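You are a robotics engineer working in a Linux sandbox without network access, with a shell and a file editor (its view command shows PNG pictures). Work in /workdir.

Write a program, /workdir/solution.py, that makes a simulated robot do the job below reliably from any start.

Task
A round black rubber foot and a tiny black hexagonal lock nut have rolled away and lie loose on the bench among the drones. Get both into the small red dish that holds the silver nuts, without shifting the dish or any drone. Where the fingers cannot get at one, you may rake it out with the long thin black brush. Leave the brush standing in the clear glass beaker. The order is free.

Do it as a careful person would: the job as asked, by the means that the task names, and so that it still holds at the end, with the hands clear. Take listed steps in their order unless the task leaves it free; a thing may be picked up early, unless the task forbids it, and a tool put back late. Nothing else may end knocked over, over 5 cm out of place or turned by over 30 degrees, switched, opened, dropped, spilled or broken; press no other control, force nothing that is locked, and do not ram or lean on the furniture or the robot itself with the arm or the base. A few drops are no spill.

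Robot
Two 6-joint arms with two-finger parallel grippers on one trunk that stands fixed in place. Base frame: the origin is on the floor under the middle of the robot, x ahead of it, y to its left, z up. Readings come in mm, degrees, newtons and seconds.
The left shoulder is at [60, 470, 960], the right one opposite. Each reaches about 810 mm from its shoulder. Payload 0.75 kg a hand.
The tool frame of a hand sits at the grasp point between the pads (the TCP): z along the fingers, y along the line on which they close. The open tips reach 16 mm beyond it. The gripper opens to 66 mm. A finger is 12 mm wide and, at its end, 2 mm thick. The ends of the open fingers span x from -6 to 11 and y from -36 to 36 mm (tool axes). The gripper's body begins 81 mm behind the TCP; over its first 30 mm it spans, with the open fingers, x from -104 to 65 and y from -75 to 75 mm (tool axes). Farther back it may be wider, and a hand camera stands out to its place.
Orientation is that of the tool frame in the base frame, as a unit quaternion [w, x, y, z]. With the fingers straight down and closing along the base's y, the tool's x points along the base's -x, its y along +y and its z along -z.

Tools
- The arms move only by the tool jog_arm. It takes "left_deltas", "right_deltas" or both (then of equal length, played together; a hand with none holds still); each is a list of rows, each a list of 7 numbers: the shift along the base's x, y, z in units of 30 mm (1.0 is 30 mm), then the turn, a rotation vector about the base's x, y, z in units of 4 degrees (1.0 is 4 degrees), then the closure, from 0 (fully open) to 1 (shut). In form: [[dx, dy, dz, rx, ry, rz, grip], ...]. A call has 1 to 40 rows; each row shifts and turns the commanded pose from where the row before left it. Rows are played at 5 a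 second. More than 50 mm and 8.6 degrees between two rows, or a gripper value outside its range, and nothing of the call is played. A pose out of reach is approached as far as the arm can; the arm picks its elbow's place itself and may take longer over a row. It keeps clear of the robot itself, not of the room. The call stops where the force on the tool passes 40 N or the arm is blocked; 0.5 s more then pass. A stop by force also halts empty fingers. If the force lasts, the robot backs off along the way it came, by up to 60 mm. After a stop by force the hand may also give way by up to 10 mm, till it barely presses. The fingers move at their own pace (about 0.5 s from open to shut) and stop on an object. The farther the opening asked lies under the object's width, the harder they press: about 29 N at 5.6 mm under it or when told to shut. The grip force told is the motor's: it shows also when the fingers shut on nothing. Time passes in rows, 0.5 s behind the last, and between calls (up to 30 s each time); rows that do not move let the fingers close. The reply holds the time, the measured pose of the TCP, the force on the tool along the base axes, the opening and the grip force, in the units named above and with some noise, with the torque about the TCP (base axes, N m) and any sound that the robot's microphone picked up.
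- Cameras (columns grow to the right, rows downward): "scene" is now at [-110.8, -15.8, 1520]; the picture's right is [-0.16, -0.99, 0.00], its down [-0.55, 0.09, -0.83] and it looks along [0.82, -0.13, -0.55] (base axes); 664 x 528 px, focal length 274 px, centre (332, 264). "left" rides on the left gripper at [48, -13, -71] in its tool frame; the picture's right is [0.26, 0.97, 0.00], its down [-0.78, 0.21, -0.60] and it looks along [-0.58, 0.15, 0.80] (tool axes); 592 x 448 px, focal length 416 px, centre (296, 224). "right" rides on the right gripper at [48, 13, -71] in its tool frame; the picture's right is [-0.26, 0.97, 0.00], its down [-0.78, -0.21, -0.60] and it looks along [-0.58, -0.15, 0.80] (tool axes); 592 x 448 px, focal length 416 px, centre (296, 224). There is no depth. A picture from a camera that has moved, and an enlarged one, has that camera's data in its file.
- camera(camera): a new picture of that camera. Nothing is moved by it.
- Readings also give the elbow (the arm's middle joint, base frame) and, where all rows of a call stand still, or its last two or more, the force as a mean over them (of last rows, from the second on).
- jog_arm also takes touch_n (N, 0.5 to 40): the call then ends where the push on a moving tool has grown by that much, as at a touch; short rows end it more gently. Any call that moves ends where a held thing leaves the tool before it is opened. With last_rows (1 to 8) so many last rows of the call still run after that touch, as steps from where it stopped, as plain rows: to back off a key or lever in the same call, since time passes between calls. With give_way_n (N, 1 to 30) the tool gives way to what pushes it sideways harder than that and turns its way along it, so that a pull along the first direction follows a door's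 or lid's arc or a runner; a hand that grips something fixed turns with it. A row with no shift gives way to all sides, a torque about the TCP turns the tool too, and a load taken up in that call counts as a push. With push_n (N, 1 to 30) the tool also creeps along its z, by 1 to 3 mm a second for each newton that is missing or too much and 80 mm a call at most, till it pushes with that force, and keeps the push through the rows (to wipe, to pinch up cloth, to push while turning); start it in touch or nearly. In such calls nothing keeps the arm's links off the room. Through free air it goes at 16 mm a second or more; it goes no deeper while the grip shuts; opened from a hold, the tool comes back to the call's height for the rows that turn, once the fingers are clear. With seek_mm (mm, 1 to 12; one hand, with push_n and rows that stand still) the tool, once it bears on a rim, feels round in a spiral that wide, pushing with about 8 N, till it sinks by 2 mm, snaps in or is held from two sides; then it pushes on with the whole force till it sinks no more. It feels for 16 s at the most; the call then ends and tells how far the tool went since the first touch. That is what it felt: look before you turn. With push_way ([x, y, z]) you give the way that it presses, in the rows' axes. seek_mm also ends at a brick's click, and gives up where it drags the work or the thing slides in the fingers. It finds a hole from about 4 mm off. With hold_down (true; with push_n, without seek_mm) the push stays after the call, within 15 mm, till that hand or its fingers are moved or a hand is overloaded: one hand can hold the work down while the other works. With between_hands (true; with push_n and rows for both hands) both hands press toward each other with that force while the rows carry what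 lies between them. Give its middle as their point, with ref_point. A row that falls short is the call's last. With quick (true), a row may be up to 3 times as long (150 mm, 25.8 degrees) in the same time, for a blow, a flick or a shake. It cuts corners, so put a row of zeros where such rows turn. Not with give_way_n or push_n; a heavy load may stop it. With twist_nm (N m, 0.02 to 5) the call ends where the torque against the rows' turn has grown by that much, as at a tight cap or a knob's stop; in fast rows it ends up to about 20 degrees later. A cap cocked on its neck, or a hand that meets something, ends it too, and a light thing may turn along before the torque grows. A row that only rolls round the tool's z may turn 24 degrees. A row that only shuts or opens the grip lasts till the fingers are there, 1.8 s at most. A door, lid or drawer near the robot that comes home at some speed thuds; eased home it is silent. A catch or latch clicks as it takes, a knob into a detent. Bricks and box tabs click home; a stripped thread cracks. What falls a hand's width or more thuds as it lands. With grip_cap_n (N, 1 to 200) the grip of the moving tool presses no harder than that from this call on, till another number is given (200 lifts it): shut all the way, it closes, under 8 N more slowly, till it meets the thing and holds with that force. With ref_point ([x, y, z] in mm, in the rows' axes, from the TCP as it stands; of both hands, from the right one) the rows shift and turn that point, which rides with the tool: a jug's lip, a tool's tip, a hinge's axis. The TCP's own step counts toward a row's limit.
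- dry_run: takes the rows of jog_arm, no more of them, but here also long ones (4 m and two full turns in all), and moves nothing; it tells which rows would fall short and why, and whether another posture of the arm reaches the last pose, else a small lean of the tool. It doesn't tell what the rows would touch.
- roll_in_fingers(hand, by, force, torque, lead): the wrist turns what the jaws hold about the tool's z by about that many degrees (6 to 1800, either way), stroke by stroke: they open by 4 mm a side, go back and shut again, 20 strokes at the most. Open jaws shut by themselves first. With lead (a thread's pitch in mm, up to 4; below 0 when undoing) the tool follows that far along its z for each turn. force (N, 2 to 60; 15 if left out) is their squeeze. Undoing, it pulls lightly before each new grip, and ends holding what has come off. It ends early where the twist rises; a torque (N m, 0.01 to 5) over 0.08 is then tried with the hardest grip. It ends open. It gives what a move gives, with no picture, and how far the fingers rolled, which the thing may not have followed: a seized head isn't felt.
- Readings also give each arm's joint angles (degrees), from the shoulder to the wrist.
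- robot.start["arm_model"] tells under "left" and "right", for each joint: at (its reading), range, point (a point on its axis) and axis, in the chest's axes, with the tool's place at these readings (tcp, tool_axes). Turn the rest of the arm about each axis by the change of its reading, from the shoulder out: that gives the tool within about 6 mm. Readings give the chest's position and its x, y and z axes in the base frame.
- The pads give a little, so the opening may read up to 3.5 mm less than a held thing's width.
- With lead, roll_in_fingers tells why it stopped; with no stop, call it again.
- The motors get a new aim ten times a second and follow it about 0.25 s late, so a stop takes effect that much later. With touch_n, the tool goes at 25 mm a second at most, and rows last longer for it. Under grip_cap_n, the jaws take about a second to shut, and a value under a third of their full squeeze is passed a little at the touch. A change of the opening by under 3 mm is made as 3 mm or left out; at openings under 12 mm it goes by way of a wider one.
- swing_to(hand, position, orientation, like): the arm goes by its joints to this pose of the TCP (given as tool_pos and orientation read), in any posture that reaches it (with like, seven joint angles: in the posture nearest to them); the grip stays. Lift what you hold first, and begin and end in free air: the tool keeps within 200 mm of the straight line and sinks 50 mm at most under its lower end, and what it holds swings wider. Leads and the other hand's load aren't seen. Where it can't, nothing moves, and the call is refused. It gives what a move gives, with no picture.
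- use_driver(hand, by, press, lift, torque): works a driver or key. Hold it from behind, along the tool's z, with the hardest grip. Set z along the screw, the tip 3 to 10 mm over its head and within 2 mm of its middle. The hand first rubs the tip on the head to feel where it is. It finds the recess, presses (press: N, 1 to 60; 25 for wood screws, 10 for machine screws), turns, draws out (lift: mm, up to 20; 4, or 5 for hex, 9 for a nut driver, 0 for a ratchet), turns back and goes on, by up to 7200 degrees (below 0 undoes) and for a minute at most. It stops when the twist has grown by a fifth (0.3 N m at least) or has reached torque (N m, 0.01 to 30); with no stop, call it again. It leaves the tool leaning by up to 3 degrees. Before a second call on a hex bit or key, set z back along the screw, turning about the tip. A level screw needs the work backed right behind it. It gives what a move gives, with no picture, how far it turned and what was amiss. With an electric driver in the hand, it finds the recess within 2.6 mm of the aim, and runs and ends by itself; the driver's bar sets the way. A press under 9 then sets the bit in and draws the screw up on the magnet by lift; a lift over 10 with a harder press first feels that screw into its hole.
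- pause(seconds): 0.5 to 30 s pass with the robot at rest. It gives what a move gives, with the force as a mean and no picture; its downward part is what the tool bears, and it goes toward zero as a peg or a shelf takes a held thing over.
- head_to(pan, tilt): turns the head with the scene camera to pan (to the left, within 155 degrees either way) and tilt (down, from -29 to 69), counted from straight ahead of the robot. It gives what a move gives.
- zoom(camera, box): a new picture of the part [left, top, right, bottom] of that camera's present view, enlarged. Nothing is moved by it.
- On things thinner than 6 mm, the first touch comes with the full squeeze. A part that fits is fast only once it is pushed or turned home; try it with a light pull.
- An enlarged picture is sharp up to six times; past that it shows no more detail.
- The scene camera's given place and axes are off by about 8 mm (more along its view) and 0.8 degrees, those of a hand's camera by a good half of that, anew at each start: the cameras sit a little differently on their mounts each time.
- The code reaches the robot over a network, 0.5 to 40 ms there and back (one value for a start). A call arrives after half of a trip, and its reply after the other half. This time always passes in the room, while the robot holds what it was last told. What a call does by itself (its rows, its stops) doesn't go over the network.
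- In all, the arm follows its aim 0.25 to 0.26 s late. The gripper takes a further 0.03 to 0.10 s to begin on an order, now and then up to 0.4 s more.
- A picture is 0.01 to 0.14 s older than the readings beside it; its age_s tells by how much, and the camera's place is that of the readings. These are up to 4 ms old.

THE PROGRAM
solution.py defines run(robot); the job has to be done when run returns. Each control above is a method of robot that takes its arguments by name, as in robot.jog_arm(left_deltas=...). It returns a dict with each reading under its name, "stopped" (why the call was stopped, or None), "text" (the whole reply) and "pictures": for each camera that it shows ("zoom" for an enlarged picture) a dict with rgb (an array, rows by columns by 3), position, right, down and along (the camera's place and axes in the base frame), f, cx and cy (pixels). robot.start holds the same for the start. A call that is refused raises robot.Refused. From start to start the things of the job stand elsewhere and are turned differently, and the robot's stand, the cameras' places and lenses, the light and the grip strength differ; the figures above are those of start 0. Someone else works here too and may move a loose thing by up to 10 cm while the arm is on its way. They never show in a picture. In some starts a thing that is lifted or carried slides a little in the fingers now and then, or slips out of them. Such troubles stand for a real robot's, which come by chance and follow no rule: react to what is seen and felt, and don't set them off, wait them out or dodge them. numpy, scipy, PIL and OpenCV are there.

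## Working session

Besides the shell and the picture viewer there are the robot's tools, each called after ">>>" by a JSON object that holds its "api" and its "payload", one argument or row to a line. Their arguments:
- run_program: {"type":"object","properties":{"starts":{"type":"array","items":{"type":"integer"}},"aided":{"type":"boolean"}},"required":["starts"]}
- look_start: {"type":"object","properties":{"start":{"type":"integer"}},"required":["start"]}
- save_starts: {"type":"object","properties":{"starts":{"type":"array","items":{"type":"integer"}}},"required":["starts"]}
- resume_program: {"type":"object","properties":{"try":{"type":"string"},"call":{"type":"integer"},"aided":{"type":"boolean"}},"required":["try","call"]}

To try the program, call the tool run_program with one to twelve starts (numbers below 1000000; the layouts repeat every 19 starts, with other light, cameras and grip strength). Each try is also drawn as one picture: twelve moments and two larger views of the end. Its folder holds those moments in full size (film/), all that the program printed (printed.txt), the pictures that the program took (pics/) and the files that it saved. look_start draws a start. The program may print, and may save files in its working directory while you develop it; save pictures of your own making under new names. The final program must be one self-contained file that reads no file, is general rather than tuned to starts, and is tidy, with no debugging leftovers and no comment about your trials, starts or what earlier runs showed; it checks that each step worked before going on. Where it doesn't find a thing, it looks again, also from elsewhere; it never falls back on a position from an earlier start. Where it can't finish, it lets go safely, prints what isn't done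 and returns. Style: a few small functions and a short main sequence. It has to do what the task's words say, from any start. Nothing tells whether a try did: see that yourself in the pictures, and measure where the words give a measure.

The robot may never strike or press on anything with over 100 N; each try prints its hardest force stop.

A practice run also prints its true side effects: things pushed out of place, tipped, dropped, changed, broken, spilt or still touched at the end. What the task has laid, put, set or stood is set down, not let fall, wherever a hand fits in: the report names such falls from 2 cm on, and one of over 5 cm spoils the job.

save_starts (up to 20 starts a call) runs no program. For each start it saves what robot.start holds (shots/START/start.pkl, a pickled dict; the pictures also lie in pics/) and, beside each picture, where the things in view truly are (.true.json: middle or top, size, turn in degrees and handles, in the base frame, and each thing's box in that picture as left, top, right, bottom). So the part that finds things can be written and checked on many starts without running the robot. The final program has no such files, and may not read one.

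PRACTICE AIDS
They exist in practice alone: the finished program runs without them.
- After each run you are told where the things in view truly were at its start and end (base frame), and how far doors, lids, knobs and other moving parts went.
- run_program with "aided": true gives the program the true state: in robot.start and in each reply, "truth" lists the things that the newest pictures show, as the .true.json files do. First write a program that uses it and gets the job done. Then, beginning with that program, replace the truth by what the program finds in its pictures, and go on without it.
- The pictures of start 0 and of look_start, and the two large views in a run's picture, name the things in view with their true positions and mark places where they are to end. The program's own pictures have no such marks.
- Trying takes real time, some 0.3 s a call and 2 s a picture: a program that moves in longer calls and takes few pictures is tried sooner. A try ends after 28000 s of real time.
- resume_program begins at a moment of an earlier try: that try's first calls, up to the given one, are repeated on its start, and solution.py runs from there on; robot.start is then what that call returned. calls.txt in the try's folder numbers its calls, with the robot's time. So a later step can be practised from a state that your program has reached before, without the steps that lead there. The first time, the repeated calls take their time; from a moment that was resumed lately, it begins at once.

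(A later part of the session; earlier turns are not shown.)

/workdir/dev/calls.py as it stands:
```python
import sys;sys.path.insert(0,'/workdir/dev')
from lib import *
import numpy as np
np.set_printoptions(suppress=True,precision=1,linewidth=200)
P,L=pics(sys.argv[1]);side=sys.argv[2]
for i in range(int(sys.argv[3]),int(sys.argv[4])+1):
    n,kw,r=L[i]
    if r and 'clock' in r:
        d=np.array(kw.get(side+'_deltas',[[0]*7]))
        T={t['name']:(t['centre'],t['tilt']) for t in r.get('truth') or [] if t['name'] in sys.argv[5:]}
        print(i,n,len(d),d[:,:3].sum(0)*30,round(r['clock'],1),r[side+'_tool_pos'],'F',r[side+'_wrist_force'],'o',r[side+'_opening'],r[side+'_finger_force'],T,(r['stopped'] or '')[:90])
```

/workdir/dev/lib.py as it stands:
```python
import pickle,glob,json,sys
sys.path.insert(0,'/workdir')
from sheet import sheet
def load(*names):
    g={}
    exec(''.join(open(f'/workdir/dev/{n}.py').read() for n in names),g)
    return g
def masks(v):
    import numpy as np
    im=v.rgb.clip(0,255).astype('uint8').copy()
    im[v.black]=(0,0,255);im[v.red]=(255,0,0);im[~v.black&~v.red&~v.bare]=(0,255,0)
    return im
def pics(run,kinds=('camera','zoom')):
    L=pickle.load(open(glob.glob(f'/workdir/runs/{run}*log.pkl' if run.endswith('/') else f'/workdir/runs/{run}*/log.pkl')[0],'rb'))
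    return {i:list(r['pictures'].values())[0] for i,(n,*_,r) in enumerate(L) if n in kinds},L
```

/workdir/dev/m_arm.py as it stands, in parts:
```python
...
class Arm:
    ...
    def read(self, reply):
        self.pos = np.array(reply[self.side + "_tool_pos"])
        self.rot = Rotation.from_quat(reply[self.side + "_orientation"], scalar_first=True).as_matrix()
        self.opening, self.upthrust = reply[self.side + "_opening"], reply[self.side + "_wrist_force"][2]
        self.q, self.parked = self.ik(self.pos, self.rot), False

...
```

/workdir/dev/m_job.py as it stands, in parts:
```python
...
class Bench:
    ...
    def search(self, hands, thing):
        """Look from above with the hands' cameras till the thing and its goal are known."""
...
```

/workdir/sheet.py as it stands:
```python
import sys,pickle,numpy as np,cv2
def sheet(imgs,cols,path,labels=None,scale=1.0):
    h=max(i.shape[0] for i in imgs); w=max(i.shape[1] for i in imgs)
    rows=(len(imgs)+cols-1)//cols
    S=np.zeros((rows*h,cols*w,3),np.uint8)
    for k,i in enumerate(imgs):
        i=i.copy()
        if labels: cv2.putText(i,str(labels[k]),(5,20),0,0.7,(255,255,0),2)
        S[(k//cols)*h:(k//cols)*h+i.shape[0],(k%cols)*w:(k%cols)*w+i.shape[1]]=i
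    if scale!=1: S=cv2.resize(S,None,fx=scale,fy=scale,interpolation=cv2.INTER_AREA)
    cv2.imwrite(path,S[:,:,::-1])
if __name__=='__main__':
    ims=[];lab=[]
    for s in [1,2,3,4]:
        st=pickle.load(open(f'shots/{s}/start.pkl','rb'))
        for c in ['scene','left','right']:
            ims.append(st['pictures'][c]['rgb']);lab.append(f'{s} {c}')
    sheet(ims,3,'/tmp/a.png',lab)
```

```bash
cd /workdir/dev; python calls.py 040_start93/ right 33 39 'lock nut' | cut -c1-220; echo; python calls.py 040_start93/ right 68 76 'lock nut' | cut -c1-220; grep -v mount ../runs/040_start93/dev.txt | tail -12 | cut -c1-200; for s in 63 70 89; do python calls.py 040_start$s/ right 33 40 'lock nut' | cut -c1-200; echo; done
```

```text
34 jog_arm 2 [0. 0. 0.] 43.5 [359.9, -266.1, 917.0] F [-1.0, -0.9, 9.3] o 21.1 3.8 {'lock nut': ([360.0, -263.0, 904.0], 0)} 
35 jog_arm 2 [0. 0. 0.] 44.5 [359.8, -266.2, 917.0] F [-6.6, -3.8, 5.7] o 12.0 2.7 {'lock nut': ([358.0, -265.0, 904.0], 0)} 
36 jog_arm 6 [ 0.2 -1.  78.5] 46.3 [359.7, -267.4, 978.6] F [-0.2, 1.2, -9.6] o 9.9 17.2 {'lock nut': ([359.0, -265.0, 966.0], 2)} 
37 jog_arm 21 [ 31.  242.8  13.4] 49.4 [365.6, -227.6, 983.7] F [1.1, -0.9, 0.1] o 0.0 8.3 {'lock nut': ([335.0, -260.0, 904.0], 98)} stopped in row 4 (right hand): the held thing left the tool; the commanded pose is now
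38 jog_arm 2 [0. 0. 0.] 50.5 [365.2, -228.1, 983.8] F [5.9, 4.4, 4.0] o 12.0 0.1 {'lock nut': ([335.0, -260.0, 904.0], 98)} 
39 jog_arm 5 [-6.3  0.  99.7] 52.1 [361.8, -225.8, 1072.9] F [0.4, -0.7, -9.5] o 12.0 0.0 {'lock nut': ([335.0, -260.0, 904.0], 98)} 

69 jog_arm 2 [0. 0. 0.] 89.8 [336.8, -265.1, 917.6] F [-1.1, -1.3, 13.6] o 19.4 5.0 {'lock nut': ([335.0, -260.0, 904.0], 98)} 
70 jog_arm 2 [0. 0. 0.] 90.8 [336.6, -265.6, 917.6] F [-3.9, -3.7, 11.6] o 15.0 6.2 {'lock nut': ([333.0, -264.0, 904.0], 98)} 
71 jog_arm 2 [0. 0. 0.] 91.7 [336.9, -265.2, 917.7] F [-3.7, -3.4, 9.0] o 11.0 32.5 {'lock nut': ([336.0, -263.0, 905.0], 97)} 
72 jog_arm 6 [-0.5 -0.7 77.9] 93.4 [336.3, -264.7, 978.8] F [0.7, 0.5, -10.0] o 10.8 32.6 {'lock nut': ([336.0, -263.0, 966.0], 97)} 
73 jog_arm 17 [ 45.1 248.1  13.5] 98.7 [382.9, -17.6, 1002.5] F [-11.2, -17.5, -6.5] o 3.6 33.5 {'lock nut': ([389.0, -12.0, 988.0], 111)} 
74 jog_arm 2 [0. 0. 0.] 100.7 [383.4, -17.3, 1002.6] F [-0.5, -3.1, -1.9] o 15.6 0.1 {'lock nut': ([394.0, -16.0, 988.0], 112)} 
75 jog_arm 4 [-11.6 -12.3  80.4] 102.0 [375.3, -24.8, 1061.9] F [0.0, -2.0, -9.0] o 15.6 0.1 {'lock nut': ([386.0, -24.0, 1047.0], 111)} 
76 jog_arm 18 [-122.2 -408.4  147. ] 106.1 [254.4, -433.4, 1233.9] F [9.1, 4.7, 11.8] o 65.9 0.1 {'lock nut': ([262.0, -466.0, 1217.0], 103)} 
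[239 302] bench right beaker [417. 327. 995.] dish (([466.7,  24.8]), 318) sights [[], [], []] placed ['b', 'r']
[241 305] bench right beaker [417. 327. 995.] dish (([466.7,  24.8]), 318) sights [[], [], []] placed ['b', 'r']
[243 308] bench right beaker [417. 327. 995.] dish (([466.7,  24.8]), 318) sights [[], [], []] placed ['b', 'r']
[245 310] bench right beaker [417. 327. 995.] dish (([466.7,  24.8]), 318) sights [[], [], []] placed ['b', 'r']
[247 313] bench right beaker [417. 327. 995.] dish (([466.7,  24.8]), 318) sights [[], [], []] placed ['b', 'r']
[249 316] bench right beaker [417. 327. 995.] dish (([466.7,  24.8]), 318) sights [[], [], []] placed ['b', 'r']
[251 319] bench right beaker [417. 327. 995.] dish (([466.7,  24.8]), 318) sights [[], [], []] placed ['b', 'r']
[256 326] contents r(-13,0) l(-23,-16) s(-3,-18) s(24,14) s(0,17) s(20,-12) s(-30,-17)
[256 326] bench left beaker [417. 327. 995.] dish (([466.7,  24.8]), 318) sights [[], [], []] placed ['l', 'b', 'r']
[263 331] contents r(-14,-3) s(0,17) s(-3,-19) s(-23,15) s(23,14) s(20,-13)
[263 331] bench scene beaker [416. 327. 995.] dish (([466.9,  24.7]), 315) sights [[], [], []] placed ['l', 'b', 'r']
All done.
34 jog_arm 2 [0. 0. 0.] 42.7 [362.1, -265.6, 916.2] F [3.7, 1.2, 11.6] o 22.3 4.2 {'lock nut': ([360.0, -263.0, 904.0], 0)} 
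35 jog_arm 2 [0. 0. 0.] 43.7 [361.6, -265.6, 916.2] F [3.3, 2.0, 12.0] o 12.9 4.7 {'lock nut': ([359.0, -264.0, 904.0], 0)} 
36 jog_arm 6 [-0.1  0.2 78. ] 45.4 [359.7, -265.9, 978.7] F [1.2, -0.1, -8.9] o 9.9 13.5 {'lock nut': ([357.0, -264.0, 966.0], 1)} 
37 jog_arm 20 [ 18.2 263.3  12.4] 48.4 [363.8, -210.2, 982.2] F [-2.0, -0.2, -0.7] o 0.0 11.5 {'lock nut': ([362.0, -233.0, 904.0], 0)} stopped in row 5 (right hand): the held thing left the tool; the
38 jog_arm 2 [0. 0. 0.] 49.6 [364.1, -210.9, 982.1] F [-0.1, 0.3, -0.3] o 12.0 0.1 {'lock nut': ([362.0, -233.0, 904.0], 0)} 
39 jog_arm 5 [ -5.9  -1.4 100.8] 51.1 [360.4, -211.5, 1072.6] F [1.1, 0.0, -8.7] o 12.0 0.1 {'lock nut': ([362.0, -233.0, 904.0], 0)} 
40 jog_arm 12 [-105.8 -222.7  155.8] 54.0 [257.1, -431.6, 1239.3] F [1.2, 2.3, -6.5] o 65.8 0.0 {'lock nut': ([362.0, -233.0, 904.0], 0)} 

33 jog_arm 2 [0. 0. 0.] 37.9 [360.3, -216.3, 917.8] F [4.2, 3.9, 0.4] o 9.5 12.9 {'lock nut': ([361.0, -212.0, 904.0], 0)} 
34 jog_arm 2 [0. 0. 0.] 38.8 [360.3, -216.4, 917.8] F [3.5, 3.6, 0.5] o 9.5 12.4 {'lock nut': ([361.0, -212.0, 904.0], 0)} 
35 jog_arm 6 [ 1.2 -0.9 71.2] 40.5 [359.0, -218.0, 980.3] F [-1.7, -0.1, -9.5] o 9.5 12.2 {'lock nut': ([359.0, -214.0, 967.0], 1)} 
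36 jog_arm 22 [ 33.2 202.   10.4] 44.5 [373.5, -136.9, 988.0] F [0.9, 1.6, 1.3] o 0.0 11.4 {'lock nut': ([412.0, -115.0, 904.0], 180)} stopped in row 9 (right hand): the held thing left the tool; the 
37 jog_arm 2 [0. 0. 0.] 45.6 [373.5, -136.9, 987.9] F [3.5, 3.6, 2.9] o 11.9 0.0 {'lock nut': ([412.0, -115.0, 904.0], 180)} 
38 jog_arm 5 [-4.3 -9.4 98.2] 47.1 [369.2, -144.9, 1072.8] F [-0.9, 0.1, -9.3] o 11.9 0.1 {'lock nut': ([412.0, -115.0, 904.0], 180)} 
39 jog_arm 14 [-118.2 -289.3  149.1] 50.4 [255.8, -433.5, 1243.3] F [5.6, 3.4, 9.3] o 65.6 0.1 {'lock nut': ([412.0, -115.0, 904.0], 180)} 
40 swing_to 1 [0 0 0] 51.2 [259.3, -432.6, 1230.4] F [2.0, 1.8, 10.4] o 65.6 0.0 {'lock nut': ([412.0, -115.0, 904.0], 180)} 

33 jog_arm 2 [0. 0. 0.] 40.9 [360.9, -221.1, 915.7] F [-2.6, -1.8, 9.2] o 10.2 12.0 {'lock nut': ([358.0, -214.0, 904.0], 1)} 
34 jog_arm 6 [-0.7 -0.6 79.3] 42.6 [360.4, -221.2, 977.3] F [-0.2, -0.3, -10.6] o 9.9 11.9 {'lock nut': ([358.0, -215.0, 966.0], 1)} 
35 jog_arm 22 [ 64.  185.8  13.6] 49.3 [422.8, -35.8, 1000.4] F [-0.7, -1.7, -1.1] o 0.0 3.6 {'lock nut': ([471.0, -35.0, 904.0], 180)} stopped in row 22 (right hand): the held thing left the tool; th
36 jog_arm 2 [0. 0. 0.] 50.5 [422.9, -36.0, 1000.4] F [0.2, -1.1, -0.8] o 12.2 0.0 {'lock nut': ([471.0, -35.0, 904.0], 180)} 
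37 jog_arm 5 [-10.7 -14.6  90.8] 52.0 [412.9, -47.2, 1074.4] F [-0.3, -0.4, -9.7] o 12.2 0.0 {'lock nut': ([471.0, -35.0, 904.0], 180)} 
38 jog_arm 17 [-161.1 -385.1  143.8] 55.9 [256.0, -433.6, 1245.8] F [8.1, 1.4, 12.9] o 65.9 0.0 {'lock nut': ([471.0, -35.0, 904.0], 180)} 
39 swing_to 1 [0 0 0] 56.6 [258.4, -432.7, 1232.1] F [-0.9, 2.8, 8.6] o 65.9 0.2 {'lock nut': ([471.0, -35.0, 904.0], 180)} 
```

```bash
cd /workdir/dev; cat > t59.py <<'E'
import re,glob
n=k=0
for d in sorted(glob.glob('/workdir/runs/0[2-4]*')):
    try: t=open(d+'/dev.txt').read()
    except: continue
    if int(d.split('/')[-1][:3])<28: continue
    L=t.splitlines();ev=[]
    for i,l in enumerate(L):
        m=re.search(r'lifted (lock nut|rubber foot|brush) (\S+)',l)
        if m:
            nx=next((x for x in L[i+1:] if 'Trouble' in x or '] left' in x or 'released' in x),'')
            ev.append(m.group(1)[0]+m.group(2)+('!'+re.sub(r'Trouble: |stopped in | \(.*|the ','',nx) if 'Trouble' in nx else ''))
        elif 'Trouble' in l and ('left the tool' in l or 'slipped' in l) and not any('lifted' in x for x in L[max(0,i-8):i]): ev.append('LIFT!')
    if any('!' in e for e in ev): print(d[-11:],*ev)
    n+=1
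print(n)
E
python t59.py
```

```text
030_start17 l10.2!row 13 l7.5 r20.9 b6.0
034_start59 l10.1 r21.2 b5.9!row 13 b5.9
034_start63 l9.1 LIFT! r20.9 b5.9
035_start62 l9.9 r20.3!row 8 b5.9
035_start73 l9.9!row 15 l7.4 r23.2 b5.9
035_start78 l9.9!row 2 r21.8 b6.0
036_start70 l9.9 LIFT! b5.8
040_start63 l9.9!row 5 l8.5 r21.4 b5.9
040_start70 l9.5!row 9 l9.2 r21.4 b5.8
040_start89 l9.9!row 22 l8.6 r21.1 b5.8
040_start93 l9.9!row 4 l10.8!lock nut slipped r21.1 b5.9
96
```

```bash
cd /workdir/dev; cat > t60.py <<'E'
import sys,re;sys.path.insert(0,'/workdir/dev')
from lib import *
G=load('m_head','m_see','m_arm','m_job');globals().update(G)
np.set_printoptions(suppress=True,precision=1,linewidth=200)
L=pickle.load(open('/workdir/runs/040_start93/log.pkl','rb'));ims=[];ks=[]
for i in 68,72,73,74,75,76:
    p=L[i][2].get('pictures',{}).get('right')
    if p: ims.append((255*(p['rgb']/255.)**0.6).astype('uint8')[60:330,130:470]);ks.append(i)
ims.append(cv2.resize(L[256][2]['pictures']['zoom']['rgb'],(340,270)));ks.append(256)
ims.append(cv2.resize(L[263][2]['pictures']['zoom']['rgb'],(340,270)));ks.append(263)
sheet(ims,4,'/tmp/a.png',ks,1.3)
for i in range(76,130):
    for t in L[i][2].get('truth') or []:
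        if t['name']=='lock nut': print(i,L[i][0],t['centre'])
for d in sorted(glob.glob('/workdir/runs/03[4-6]*')+glob.glob('/workdir/runs/04*')):
    txt=open(d+'/dev.txt').read();L=None
    for m in re.finditer(r'plan lock nut \S+ (\w+) tilt (\d+)(?:(?!Trouble).*\n)*?\[(\d+) \d+\] lifted lock nut.*\n(?:.*\n)*?\[(\d+) \d+\] letting go lock nut',txt):
        s,i,j=m.group(1),int(m.group(3)),int(m.group(4));L=L or pickle.load(open(d+'/log.pkl','rb'));o=[]
        for k in range(i,j+1):
            r=L[k][2]
            if L[k][0]!='jog_arm': continue
            t=[t for t in r.get('truth') or [] if t['name']=='lock nut']
            rot=Rotation.from_quat(r[s+'_orientation'],scalar_first=True).as_matrix()
            o.append((r[s+'_opening'],r[s+'_finger_force'],((t[0]['centre']-np.array(r[s+'_tool_pos']))@rot)[2] if t else -1))
        print(d[-11:],m.group(2),' '.join('%.1f/%.0f/%.0f'%x for x in o[:2]+o[-1:]))
E
python t60.py
```

```text
76 jog_arm [262.0, -466.0, 1217.0]
77 swing_to [265.0, -466.0, 1214.0]
78 camera [265.0, -466.0, 1214.0]
79 zoom [266.0, -465.0, 1213.0]
80 zoom [266.0, -465.0, 1213.0]
81 zoom [266.0, -465.0, 1213.0]
82 zoom [267.0, -465.0, 1213.0]
83 jog_arm [355.0, -159.0, 1142.0]
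84 camera [355.0, -159.0, 1142.0]
85 zoom [355.0, -159.0, 1142.0]
86 jog_arm [317.0, -137.0, 1140.0]
87 camera [317.0, -137.0, 1140.0]
88 zoom [317.0, -137.0, 1140.0]
89 jog_arm [302.0, -255.0, 1143.0]
90 camera [302.0, -255.0, 1143.0]
91 zoom [302.0, -255.0, 1142.0]
92 jog_arm [285.0, -366.0, 1144.0]
93 camera [285.0, -366.0, 1144.0]
94 jog_arm [386.0, -360.0, 1140.0]
95 camera [386.0, -360.0, 1140.0]
96 jog_arm [403.0, -252.0, 1138.0]
97 camera [403.0, -252.0, 1138.0]
98 jog_arm [375.0, -177.0, 1140.0]
99 camera [375.0, -177.0, 1140.0]
100 jog_arm [433.0, -259.0, 1141.0]
101 camera [433.0, -259.0, 1141.0]
102 jog_arm [477.0, -364.0, 1142.0]
103 camera [477.0, -364.0, 1142.0]
104 jog_arm [263.0, -466.0, 1217.0]
105 swing_to [266.0, -466.0, 1214.0]
106 jog_arm [266.0, -465.0, 1213.0]
107 camera [266.0, -465.0, 1213.0]
108 zoom [266.0, -465.0, 1213.0]
109 jog_arm [266.0, -465.0, 1212.0]
110 camera [266.0, -465.0, 1212.0]
111 zoom [266.0, -465.0, 1212.0]
112 jog_arm [267.0, -465.0, 1212.0]
113 camera [267.0, -465.0, 1212.0]
114 jog_arm [267.0, -465.0, 1212.0]
115 camera [267.0, -465.0, 1212.0]
116 jog_arm [267.0, -465.0, 1211.0]
117 camera [267.0, -465.0, 1211.0]
118 jog_arm [267.0, -465.0, 1211.0]
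119 camera [267.0, -465.0, 1211.0]
120 jog_arm [267.0, -465.0, 1211.0]
121 camera [267.0, -465.0, 1211.0]
122 zoom [267.0, -465.0, 1211.0]
123 jog_arm [267.0, -465.0, 1211.0]
124 camera [267.0, -465.0, 1211.0]
125 jog_arm [267.0, -465.0, 1211.0]
126 camera [267.0, -465.0, 1211.0]
127 jog_arm [267.0, -465.0, 1211.0]
128 swing_to [267.0, -465.0, 1211.0]
129 camera [267.0, -465.0, 1211.0]
034_start40 0 10.2/11/11 9.0/17/11 9.0/10/12
034_start51 0 9.1/9/11 9.1/10/8 9.1/9/8
034_start58 0 10.4/8/13 10.4/9/11 10.4/9/11
034_start59 0 10.1/14/11 10.1/14/12 10.1/14/11
034_start60 0 9.8/15/14 9.8/15/16 9.8/15/16
034_start61 0 9.9/9/13 8.6/10/14 8.6/11/14
034_start62 0 9.9/12/11 8.0/21/13 8.0/21/14
034_start63 0 9.1/10/11 9.1/10/12 9.1/10/13
034_start64 0 8.8/17/12 8.8/16/13 8.8/17/12
034_start65 0 8.7/18/12 8.7/18/12 8.7/18/12
034_start66 0 10.2/10/13 9.5/13/15 9.5/14/14
034_start67 0 9.9/14/12 9.9/15/14 9.9/14/14
035_start62 0 9.9/12/11 9.9/12/11 9.9/11/11
035_start68 0 9.0/11/10 9.0/11/8 9.0/11/8
035_start69 0 9.0/12/13 9.0/12/16 9.0/12/15
035_start70 0 9.9/12/12 9.9/12/11 9.9/12/11
035_start71 0 8.9/11/11 8.9/11/10 8.9/10/10
035_start72 0 9.9/14/12 9.9/14/11 9.9/14/11
035_start73 0 9.9/16/12 0.0/14/83 0.0/14/83
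035_start73 5 7.4/25/14 7.4/25/14 7.4/25/15
035_start74 0 10.4/9/13 10.4/9/12 10.2/9/12
035_start75 10 9.8/10/13 9.8/10/13 9.8/10/13
035_start76 0 10.0/14/13 10.0/14/9 10.0/14/9
035_start77 0 8.9/11/13 8.9/11/15 8.9/11/16
035_start78 5 9.9/12/12 7.8/8/17 0.0/0/19
036_start70 0 9.9/10/12 7.5/19/15 7.5/19/15
036_start73 0 9.0/10/13 9.0/10/13 9.0/10/14
036_start79 10 8.8/9/15 8.8/9/18 8.8/8/17
036_start80 0 10.3/10/13 10.3/10/13 10.3/9/12
036_start81 5 9.0/14/11 8.7/14/9 8.7/14/9
036_start82 0 10.0/12/12 10.0/13/13 10.0/13/12
036_start83 0 10.1/10/12 10.1/10/13 10.1/10/13
036_start84 0 8.8/10/12 8.8/9/11 8.8/9/11
036_start85 0 10.2/12/13 10.2/12/12 10.2/12/13
036_start86 0 10.0/14/12 10.0/14/14 10.0/15/13
036_start87 0 9.0/9/11 8.4/10/12 8.4/9/11
036_start88 0 8.6/12/13 8.6/12/17 8.6/12/17
040_start35 0 8.7/11/14 8.7/11/13 8.7/12/13
040_start54 0 8.6/20/12 8.6/20/13 8.6/20/13
040_start63 0 9.9/14/13 0.0/12/77 0.0/12/77
040_start63 15 8.5/15/14 8.5/14/14 8.5/14/14
040_start70 0 9.5/12/13 0.0/11/90 0.0/11/90
040_start70 15 9.2/10/14 9.2/10/14 9.2/9/12
040_start89 0 9.9/12/11 0.0/4/99 0.0/4/99
040_start89 20 8.6/22/13 8.6/21/13 8.6/21/13
040_start90 0 9.0/12/12 9.0/12/11 9.0/12/11
040_start91 0 8.9/11/13 8.9/11/15 8.9/11/14
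040_start92 0 8.8/10/13 8.8/11/12 8.8/11/12
040_start93 5 9.9/17/12 0.0/8/76 0.0/8/76
040_start93 10 10.8/33/12 3.6/34/17 3.6/34/17
040_start94 0 9.9/9/11 9.9/9/11 9.1/10/11
```

View /tmp/a.png

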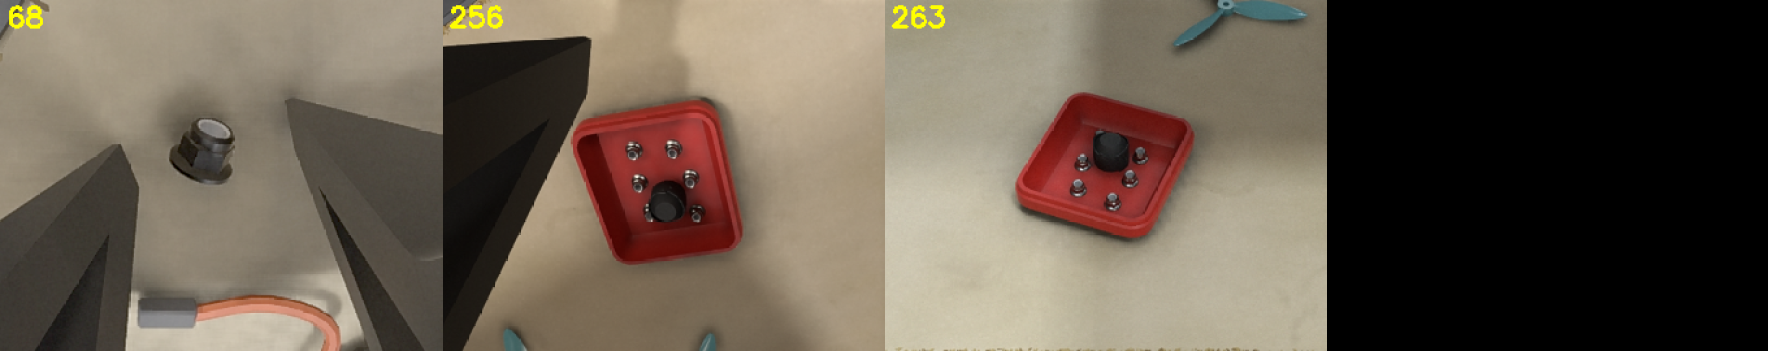

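```bash
cd /workdir; cat dev/m_head.py; cat dev/m_job.py
```

```text
"""Put the rubber foot and the lock nut into the red dish and stand the brush in the beaker.

The head camera finds the things, a hand's camera steers the last of the way, and the fingers feel for the bench.
After every go the head camera checks what is done. Lengths are in mm and angles in degrees.
"""
from collections import namedtuple
from itertools import product

import cv2
import numpy as np
from scipy.optimize import least_squares
from scipy.spatial import ConvexHull, KDTree
from scipy.spatial.transform import Rotation

# area: of the outline; likeness and black: the least match of that outline and the least black share within it;
# opening and hover: of the fingers round the thing and over the bench; squeeze (N), lift and roll: how it may be
# carried; rings: radius and height of level cuts
Thing = namedtuple("Thing", "name width height area likeness black opening hover squeeze lift roll rings")
Dish = namedtuple("Dish", "middle rot seen misfit")         # seen: the length of outline that fits
Sight = namedtuple("Sight", "place heading view outline")
Load = namedtuple("Load", "thing pos rot base")             # the pose of the pick; the thing's base in the tool frame

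NUT = Thing("lock nut", 11, 8, 77, 0.5, 0.45, 31, 1.2, 11, 62, 40, ((5, 0), (5.1, 0.9), (4.1, 5.2), (3, 7.7)))
FOOT = Thing("rubber foot", 25, 23, 570, 0.78, 0.84, 45, 7, 200, 55, 0, ((9, 0), (11.6, 4), (11.8, 17.3), (5.8, 21.8)))
BRUSH = Thing("brush", 9, 12, None, None, None, 44, 1.2, 200, 205, None, None)
SPARE = NUT._replace(name="silver nut")
THINGS = NUT, FOOT, BRUSH
BENCH, RIM = 900.0, 995.0                                   # heights of the bench top and of the beaker's rim
BEAKER_RADIUS = 35
DISH_CORE = np.array([36.3, 31.7, 0])                       # from the dish's middle to that of a rounded corner
NECK, HANDLE = 21, 130                                      # from the brush's head to the grip and to its end
LOOKOUTS = ((330, 60), (330, 180), (330, 300), (440, 300),  # where the left hand looks in a search
            (440, 180), (440, 60), (570, 130), (570, 300))
TRIES, ROUNDS = 3, 2

UP = np.array([0.0, 0.0, 1.0])
BACK = np.array([0.3, 0.0, -1.0])                           # way out from a thing that keeps it in sight, tool frame
FULL_OPEN = 66.0
JOINT_LOW = np.array([-170, -95, 40, -170, 12, -168])
JOINT_HIGH = np.array([170, 66, 165, 170, 122, 168])
FRICTION = np.array([0.13, 1.0, 0.42, 0.1, 0.25, 0.15])     # how far a moving joint trails
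SAG = np.array([0, -1.15, -0.25, 0, -0.05, 0])              # how far the weight pulls it off
FINGER_SIDES = (([7, 4.9, 16], [14, 8.9, -6], [0.4, 0.4, 0.6]),     # a fingertip's outline: from, to, outward
                ([7, 0, 16], [-1.8, 0, 16], [0, -0.8, 0.3]),
                ([-1.8, 0, 16], [-8.4, 1.8, -6], [0, -0.9, 0]))


class Trouble(Exception):
    """A step did not work; the caller looks again and retries."""


class Missing(Trouble):
    """The thing is not to be had where it was seen."""


# ---------------------------------------------------------------- shapes


def turn(axes, degrees):
    return Rotation.from_euler(axes, degrees, degrees=True).as_matrix()


def bearing(vector):
    return np.degrees(np.arctan2(vector[1], vector[0]))


def tool_rot(heading, tilt):
    """Fingers down, then tilted toward heading; the camera rides on the side behind them."""
    return turn("ZY", [heading, 180 - tilt])


def heading_of(rot):
    return bearing(rot[:, 2] - rot[:, 0])


def tilt_of(rot):
    return np.degrees(np.arctan2(np.hypot(*rot[:2, 2]), -rot[2, 2]))


def circle(radius, count=36):
    angles = np.linspace(0, 2 * np.pi, count, endpoint=False)
    return radius * np.c_[np.cos(angles), np.sin(angles), np.zeros(count)]


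def grid(middle, half_x, half_y, z, step=1.0):
    x, y = np.meshgrid(np.arange(-half_x, half_x + step, step), np.arange(-half_y, half_y + step, step))
    return np.dstack([x + middle[0], y + middle[1], np.full(x.shape, z)])


def dish_ring(radius, z):
    """The corners of a level line round the dish, in its own frame."""
    ring = circle(1, 24) @ turn("z", 7.5)
    return ring * radius + np.sign(ring) * DISH_CORE + z * UP


def dish_wall():
    """Points in the dish's wall, in its own frame."""
    plan = grid([0, 0], 52, 48, 0, 2).reshape(-1, 3)
    out = np.linalg.norm(np.maximum(abs(plan) - DISH_CORE, 0), axis=1)
    return np.vstack([plan[(out > 9) & (out < 15.5)] + up * UP for up in (2, 8, 15, 22)])


def finger_edges(opening):
    """Points just inside and just outside the outline of both fingertips, in the tool frame."""
    edge = np.array([np.vstack([np.linspace(start, end, 14) + way * np.array(out) for start, end, out in FINGER_SIDES])
                     for way in (-1, 1)])
    return np.hstack([(edge + [0, opening / 2, 0]) * [1, side, 1] for side in (-1, 1)])


def finger_points(opening):
    """Points on the fingers, in the tool frame."""
    return np.array([(2.5 + x * (4.5 + 0.35 * up), side * (opening / 2 + 2 + 0.2 * up), 16 - up)
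                     for up, x, side in product((0, 4, 8, 14, 20, 30, 45, 65), (-1, 0, 1), (-1, 1))])


def hand_points(opening):
    """Points on the fingers and under the gripper's body and camera, in the tool frame."""
    body, camera = grid([-20, 0], 85, 76.5, -81, 17), grid([65, 0], 0, 76.5, -111, 17)
    return np.vstack([finger_points(opening), body.reshape(-1, 3), camera.reshape(-1, 3)])


# ---------------------------------------------------------------- planning


class Bench:
    """What the cameras have shown of the bench."""

    def __init__(self, robot):
        self.robot, self.misses, self.tried, self.free = robot, [], [], True
        self.lifted, self.released, self.placed = set(), set(), set()
        robot.head_to(pan=0, tilt=47)
        self.survey()
        others = ~self.view.bare
        for sight in sum(self.sights.values(), []):
            others &= self.view.away_from(sight.outline) > 3
        self.free = distance_to(others) > 1.5               # the pixels that the other things leave free

    def survey(self):
        """Look anew with the head camera; both hands are parked. A thing may have come to lie against another."""
        self.whole, self.view = head_view(self.robot)
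        self.beaker, self.dish, self.contents, self.sights = None, None, [], {thing: [] for thing in THINGS}
        self.add("scene", self.whole, self.view)
        for thing in THINGS:
            if not self.shows(thing):
                self.sights[thing] += filter(self.untried, find(self.view, thing, among=self.free))

    def add(self, camera, whole, view):
        """Take from this view what is not yet known; whole is the camera's picture that the view shows a part of."""
        for thing in THINGS:
            self.sights[thing] += filter(self.untried, find(view, thing))
        gone = {thing for thing in self.lifted if thing in self.released or not self.sights[thing]}
        if (beaker := find_beaker(view, [500, 150], 230, 400)) is not None:
            if brush_stands(view, beaker):
                self.placed |= gone & {BRUSH}
            if self.beaker is None:
                self.beaker = beaker
        if (dish := find_dish(view)) and dish.seen > 240:
            contents = dish_contents(close_up(self.robot, camera, whole, dish.middle, 150), dish)
            self.placed |= gone & {thing for thing, _ in contents}
            if self.dish is None:
                self.dish, self.contents = dish._replace(middle=view.slid(dish.middle, BENCH)), contents

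    def untried(self, sight):
        """False where the same sight from the same viewpoint has led to nothing before."""
        return all(np.linalg.norm(sight.place - miss.place) > 8 or np.linalg.norm(sight.view.eye - miss.view.eye) > 30
                   for miss in self.misses)

    def repeats(self, place, rot):
        """A cost for coming to a place at much the same turn of the hand as in earlier goes."""
        return sum(5 for there, was in self.tried
                   if np.linalg.norm(place - there) < 15 and np.linalg.norm(rot - was) < 0.4)

    def shows(self, thing):
        """Whether the thing is at its goal, or both it and its goal are in sight."""
        goal = self.beaker if thing is BRUSH else self.dish
        return thing in self.placed or bool(self.sights[thing]) and goal is not None

    def search(self, hands, thing):
        """Look from above with the hands' cameras till the thing and its goal are known."""
        for hand in hands:
            places = [np.array([x, y * np.sign(hand.shoulder[1]), BENCH]) for x, y in LOOKOUTS]
            for place in ([self.dish.middle] if self.dish else []) + places:
                view = hand.look_down_at(place)
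                self.add(hand.side, view, view)
                if self.shows(thing):
                    return hand.park()
            hand.park()
        self.misses = []
        raise Trouble(f"the {thing.name} or its goal is nowhere in sight")

    def obstacles(self, view, place, outline=None):
        """Points on the beaker and on what else stands round this place."""
        points = [clutter(view, place, outline)]
        if self.beaker is not None:
            top = 80 if BRUSH in self.placed else 1
            points += [circle(BEAKER_RADIUS + 3) + self.beaker + up * UP for up in range(-90, top, 6)]
        return KDTree(np.vstack(points))


def grasp_pose(thing, place, rot):
    """Where the TCP belongs so that the ends of the pads lie on the thing."""
    tilt = tilt_of(rot)
    ahead = {NUT: tilt ** 2 / 125 + 0.5, FOOT: tilt / 5, BRUSH: NECK}[thing]        # tilted pads bear on their heels
    pos = place - rot @ [2.5, 0, 12 if thing is FOOT else 14] + ahead * turn("z", heading_of(rot))[:, 0]
    return np.r_[pos[:2], place[2] + thing.hover - (finger_points(thing.opening) @ rot[2]).min()]


def first_look(thing, place, rot):
    """A pose on the way in to a grasp, looking down steeply, where the fingers are still higher than the beaker."""
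    rot = rot @ turn("y", 15 if thing is BRUSH else 0)
    pos, way = grasp_pose(thing, place, rot), rot @ BACK
    return pos + way * max(130, (RIM + 45 - pos[2]) / way[2]), rot


def upright(rot, heading):
    """The turn of a hand that took the lying brush at rot, once the brush's end points down."""
    return turn("ZY", [heading + 180, 90]) @ turn("z", -heading_of(rot)) @ rot


def crowding(obstacles, pos, rot, opening):
    """A cost for the room that the hand lacks on its way in to this pose; the last millimetres count threefold."""
    points = hand_points(opening) @ rot.T + pos
    way = [points + back * rot @ BACK for back in (0, 15, 30, 45, 70, 100)]
    room = min(obstacles.query(way, distance_upper_bound=20)[0].min(), 20)
    return 20 - room + 2 * max(0, 6 - room)


def cheapest(plans, complaint):
    """Of plans that each begin with their cost, the best one."""
    if not plans:
        raise Missing(complaint)
    return min(plans, key=lambda plan: plan[0])[1:]


def plan_lump(hands, bench, thing, sight):
    """The hand and turn that take the nut or the foot steeply and with room, and from which the dish is reached."""
    place, obstacles, plans = sight.place, bench.obstacles(sight.view, sight.place, sight.outline), []
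    for hand, tilt in product(hands, range(0, 46, 5)):
        outward = bearing(bench.dish.middle - hand.shoulder)
        poses = [(bench.dish.middle + 30 * UP, tool_rot(outward, tilt + more)) for more in range(0, thing.roll + 1, 5)]
        strains = [hand.strain(*pose) for pose in poses if hand.margin(*pose) > 5]
        for swing in range(-90, 91, 10) if strains else []:
            rot = tool_rot(bearing(place - hand.shoulder) + swing, tilt)
            pos = grasp_pose(thing, place, rot)
            if min(hand.margin(pos, rot), hand.margin(*first_look(thing, place, rot))) > 4:
                cost = crowding(obstacles, pos, rot, thing.opening) + abs(swing) / 20 + tilt / 3
                plans.append((cost + hand.strain(pos, rot) + min(strains) / 2 + bench.repeats(place, rot), hand, rot))
    return cheapest(plans, f"no hand reaches both the {thing.name} and the dish")


def free_spots(bench, thing):
    """The roomiest spots in the dish's frame, and the room there; the nut leaves the best one to the foot."""
    spots = grid([0, 0], 26, 20, 0).reshape(-1, 3)
    room = (DISH_CORE + 8.5 - abs(spots))[:, :2].min(axis=1)
    for other, spot in bench.contents:
        room = np.minimum(room, np.linalg.norm(spots - spot, axis=1) - other.width / 2)
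    if thing is NUT and FOOT not in bench.placed:
        room = np.minimum(room, np.linalg.norm(spots - spots[room.argmax()], axis=1) - FOOT.width / 2 - 1)
    best = np.argsort(-room)[:1 if thing is FOOT else 150]
    return spots[best], room[best] - thing.width / 2


def plan_spot(hand, bench, shift):
    """The spot in the dish's frame and the turn of the hand that keep clear of what lies in and around the dish."""
    (thing, _, picked, base), dish, plans = hand.load, bench.dish, []
    spots, room = free_spots(bench, thing)
    inside = KDTree(np.vstack([dish_wall()] + [circle(other.width / 2 - 1, 18) + spot + up * UP for other, spot
                                               in bench.contents for up in range(4, other.height + 3, 3)]))
    around = bench.obstacles(bench.view, dish.middle)
    for more, swing in product(range(0, thing.roll + 21, 5), range(-60, 61, 5)):
        rot = tool_rot(bearing(dish.middle - hand.shoulder) + swing, tilt_of(picked) + more)
        fingers = (finger_points(hand.opening + 6) - base) @ rot.T @ dish.rot
        clear = inside.query(spots[:, None] + 2 * UP + fingers, distance_upper_bound=9)[0].min(axis=1)
        score = np.minimum(clear, 8) + 2 * np.minimum(room, 6)
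        pos = dish.middle + dish.rot @ spots[score.argmax()] - rot @ base
        if hand.margin(pos + shift + 30 * UP, rot) > 3:
            cost = crowding(around, pos, rot, hand.opening) / 2 + abs(swing) / 30 + more * thing.width / 60
            plans.append((cost + hand.strain(pos + shift, rot) - score.max(), spots[score.argmax()], rot))
    return cheapest(plans, "the dish is out of reach")


def plan_brush(hands, bench, sight):
    """The hand and turn that take the brush next to its head, and the heading at which it goes into the beaker."""
    place, obstacles, plans = sight.place, bench.obstacles(sight.view, sight.place, sight.outline), []
    for hand, tilt, lean in product(hands, (20, 25, 30, 35), (0, -8, 8, -16, 16)):
        rot = turn("ZXY", [sight.heading, lean, 180 - tilt])
        pos = grasp_pose(BRUSH, place, rot)
        poses = first_look(BRUSH, place, rot), (pos, rot), (pos + BRUSH.lift * UP, rot)
        if min(hand.margin(*pose) for pose in poses) < 3:
            continue
        cost = crowding(obstacles, pos, rot, BRUSH.opening) + hand.strain(pos, rot)
        cost += abs(tilt - 30) / 5 + abs(lean) / 3 + bench.repeats(place, rot)
        for swing in range(-80, 81, 10):
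            inward = bearing(bench.beaker - hand.shoulder) + swing
            low, high = ((bench.beaker + up * UP, upright(rot, inward)) for up in (10, 130))
            if min(hand.margin(*low), hand.margin(*high)) > 5:
                hides = max(0, 50 - abs(inward - bearing(bench.beaker - bench.view.eye)))
                plans.append((cost + hand.strain(*high) + abs(swing) / 20 + hides / 5, hand, rot, inward))
    return cheapest(plans, "no hand reaches both the brush and the beaker")


# ---------------------------------------------------------------- the steps


def sight_near(view, thing, place, within):
    """The likeliest sight of the thing near this place in a picture of the hand's camera, or None."""
    return next((sight for sight in find(view, thing, slack=45) if np.linalg.norm(sight.place - place) < within), None)


def locate(view, thing, place):
    """The thing's place in the first picture that the hand's camera takes of it."""
    if sight := sight_near(view, thing, place, 60):
        return sight.place
    for within in () if thing is BRUSH else (18, 35):       # its edges also show where it touches a neighbour
        base, score = match_lump(view, thing, place, within)
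        hull = lump_hull(view, thing, base)
        if score - wire_at(view, hull) > 0.55 and view.black[view.filled(hull)].mean() > thing.black:
            return base
    raise Missing(f"the {thing.name} is not where it was seen")


def track(view, thing, place, rot):
    """The thing's place from close by, and the hand's turn, which is set along the brush."""
    sight = sight_near(view, thing, place, 30)
    if thing is not BRUSH:                                  # its edges also show where it merges with a shadow
        start = view.slid(sight.place, place[2]) if sight else place
        place, score = match_lump(view, thing, start, 4 + 0.6 * thing.width, penalty=0)
        if score > 0.45:
            return place, rot
    elif sight:
        return sight.place, turn("z", sight.heading - heading_of(rot)) @ rot
    raise Trouble(f"the {thing.name} is no longer before the fingers")


def close_in(hand, thing, place, rot):
    """Come down round the thing by sight till the fingers feel the bench. Gives its place and the hand's turn."""
    pos, steep = first_look(thing, place, rot)
    hand.travel(np.r_[pos[:2], max(pos[2], RIM + 100)], steep)
    hand.line(pos, steep, 25)
    view = hand.look_past_fingers()
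    place, rot = track(view, thing, locate(view, thing, place), rot)
    hand.grip = 1 - thing.opening / FULL_OPEN
    hand.line(grasp_pose(thing, place, rot) + 45 * rot @ BACK, rot)
    view = hand.look_past_fingers()
    place, rot = track(view, thing, place, rot)
    hand.lower_to(grasp_pose(thing, place, rot) + (8 - thing.hover) * UP, rot)
    hand.touch_down()
    if abs(hand.tip_height() - BENCH) > 16:
        raise Trouble("the fingers met something other than the bench")
    return view.slid(place, hand.tip_height()), rot


def centre(hand, thing, place, rot):
    """Set the open fingers evenly round the thing, just off the bench. Gives its place."""
    for moves in range(TRIES + 1):
        if thing is not BRUSH:
            place, _ = track(hand.look(), thing, place, rot)
        pos = grasp_pose(thing, place, rot)
        if moves == TRIES or moves and np.linalg.norm(pos - hand.pos) < 1 + thing.width / 10:
            return place
        hand.line(hand.pos + 8 * UP, rot, 4, free=False)
        hand.lower_to(pos, rot)


def pick(hand, thing, place, rot):
    """Grip the thing and lift it. Gives how far from the given place the arm found it."""
    found, rot = close_in(hand, thing, place, rot)
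    found = centre(hand, thing, found, rot)
    hand.grasp(thing)
    hand.load = Load(thing, hand.pos, hand.rot, (found - hand.pos) @ hand.rot * [1, 0, 1])
    hand.line(hand.pos + thing.lift * UP, rot)
    hand.check_hold()
    return found - place


def sight_dish(hand, pos, rot, middle, yaw, within):
    """The dish's middle as the hand's camera shows it from pos or, failing that, from beside pos."""
    for aside in 0, 25, -25:
        hand.line(pos + aside * rot[:, 1], rot, 20)
        hand.check_hold()
        dish = fit_dish(hand.look(), middle, yaw)
        if dish.seen > 100 and np.linalg.norm(dish.middle - middle) < within:
            held = hand.pos + hand.rot @ hand.load.base
            return held + (dish.middle - held) @ dish.rot @ turn("z", -yaw)     # a turned dish means a turned hand
    raise Trouble("the dish is not where it was seen")


def put_in_dish(hand, bench, shift):
    """Carry the held thing to a free spot, aim by the dish's outline and set it down."""
    spot, rot = plan_spot(hand, bench, shift)
    middle, yaw = bench.dish.middle + shift, bearing(bench.dish.rot[:, 0])
    rise = max(5, SPARE.height + 5 - hand.load.thing.hover)     # a fingertip on a silver nut would drag the dish
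    offset = turn("z", yaw) @ spot + rise * UP - rot @ hand.load.base
    for height, within in (75, 55), (42, 15):
        back = 30 * rot[:, 0] + (height - 30 * rot[2, 0]) / rot[2, 2] * rot[:, 2]
        middle = sight_dish(hand, middle + offset + back, rot, middle, yaw, within)
    hand.line(middle + offset + 36 * UP, rot, 12)
    hand.check_hold()
    hand.lower_to(middle + offset, rot)
    hand.let_go(5 + hand.load.thing.width / 8)
    hand.line(hand.pos + 40 * UP, rot, 8)


def aim_brush(hand, bench, tip, rot, shift):
    """Steer the brush's end (tip, in the tool frame) by the head camera. Gives the rim's middle as the arm reckons."""
    beaker, offset = bench.beaker, 25 * UP + clear_sight(bench.view, bench.beaker + 25 * UP)
    hand.travel(beaker + offset + shift + 10 * UP - rot @ tip, rot)
    for _ in range(TRIES + 1):
        hand.line(beaker + offset + shift - rot @ tip, rot)
        hand.check_hold()
        end, view = hand.pos + hand.rot @ tip, close_up(hand.robot, "scene", bench.whole, beaker, 190)
        beaker, seen = find_beaker(view, beaker, 120, 120), brush_end(view, bench.view, end - shift)
        if beaker is None or seen is None:
            break
        shift = end - seen
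        if np.linalg.norm((beaker + offset - seen)[:2]) < 8:
            return beaker + shift
    raise Trouble("the brush cannot be aimed at the beaker")


def put_in_beaker(hand, bench, inward, shift):
    """Turn the brush upright, lower it to the beaker's floor and lean it toward the rim before letting go."""
    _, _, picked, base = hand.load
    tip = base + (HANDLE * turn("z", heading_of(picked))[:, 0] + 6 * UP) @ picked * [1, 0, 1]
    rot = upright(picked, inward)
    mouth = aim_brush(hand, bench, tip, rot, shift)
    for up in 25, BENCH + 17 - RIM:
        hand.line(mouth + up * UP - rot @ tip, rot, 10)
    hand.touch_down()
    rot = turn("ZYZ", [inward, 12, -inward]) @ rot
    hand.line(hand.pos + hand.rot @ tip - rot @ tip, rot, 4, free=False)
    hand.let_go(16)
    hand.line(hand.pos - 60 * rot[:, 2], rot, 10)


def bring(hands, bench, thing):
    """One go at bringing the thing to its goal."""
    if not bench.shows(thing):
        bench.search(hands if thing is BRUSH else hands[::-1], thing)
    if thing in bench.placed:
        return
    sight = bench.sights[thing][0]
    try:
        if thing is BRUSH:
            hand, rot, inward = plan_brush(hands, bench, sight)
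        else:
            hand, rot = plan_lump(hands, bench, thing, sight)
        bench.tried.append((sight.place, rot))
        shift = pick(hand, thing, sight.place, rot)
        bench.lifted.add(thing)
        if thing is BRUSH:
            put_in_beaker(hand, bench, inward, shift)
        else:
            put_in_dish(hand, bench, shift)
        bench.released.add(thing)
    except Missing:
        bench.misses.append(sight)
        raise


def run(robot):
    hands = [Hand(robot, side) for side in ("left", "right")]
    for hand in hands:
        hand.park()
    bench = Bench(robot)
    for _, thing, _ in product(range(ROUNDS), THINGS, range(TRIES)):
        if thing in bench.placed:
            continue
        try:
            bring(hands, bench, thing)
        except (Trouble, robot.Refused) as trouble:
            print("Trouble:", trouble)
        if not all([hand.withdraw() for hand in hands]):
            break
        bench.survey()
    undone = [thing.name for thing in THINGS if thing not in bench.placed]
    print("Not done: " + ", ".join(undone) if undone else "All done.")
```

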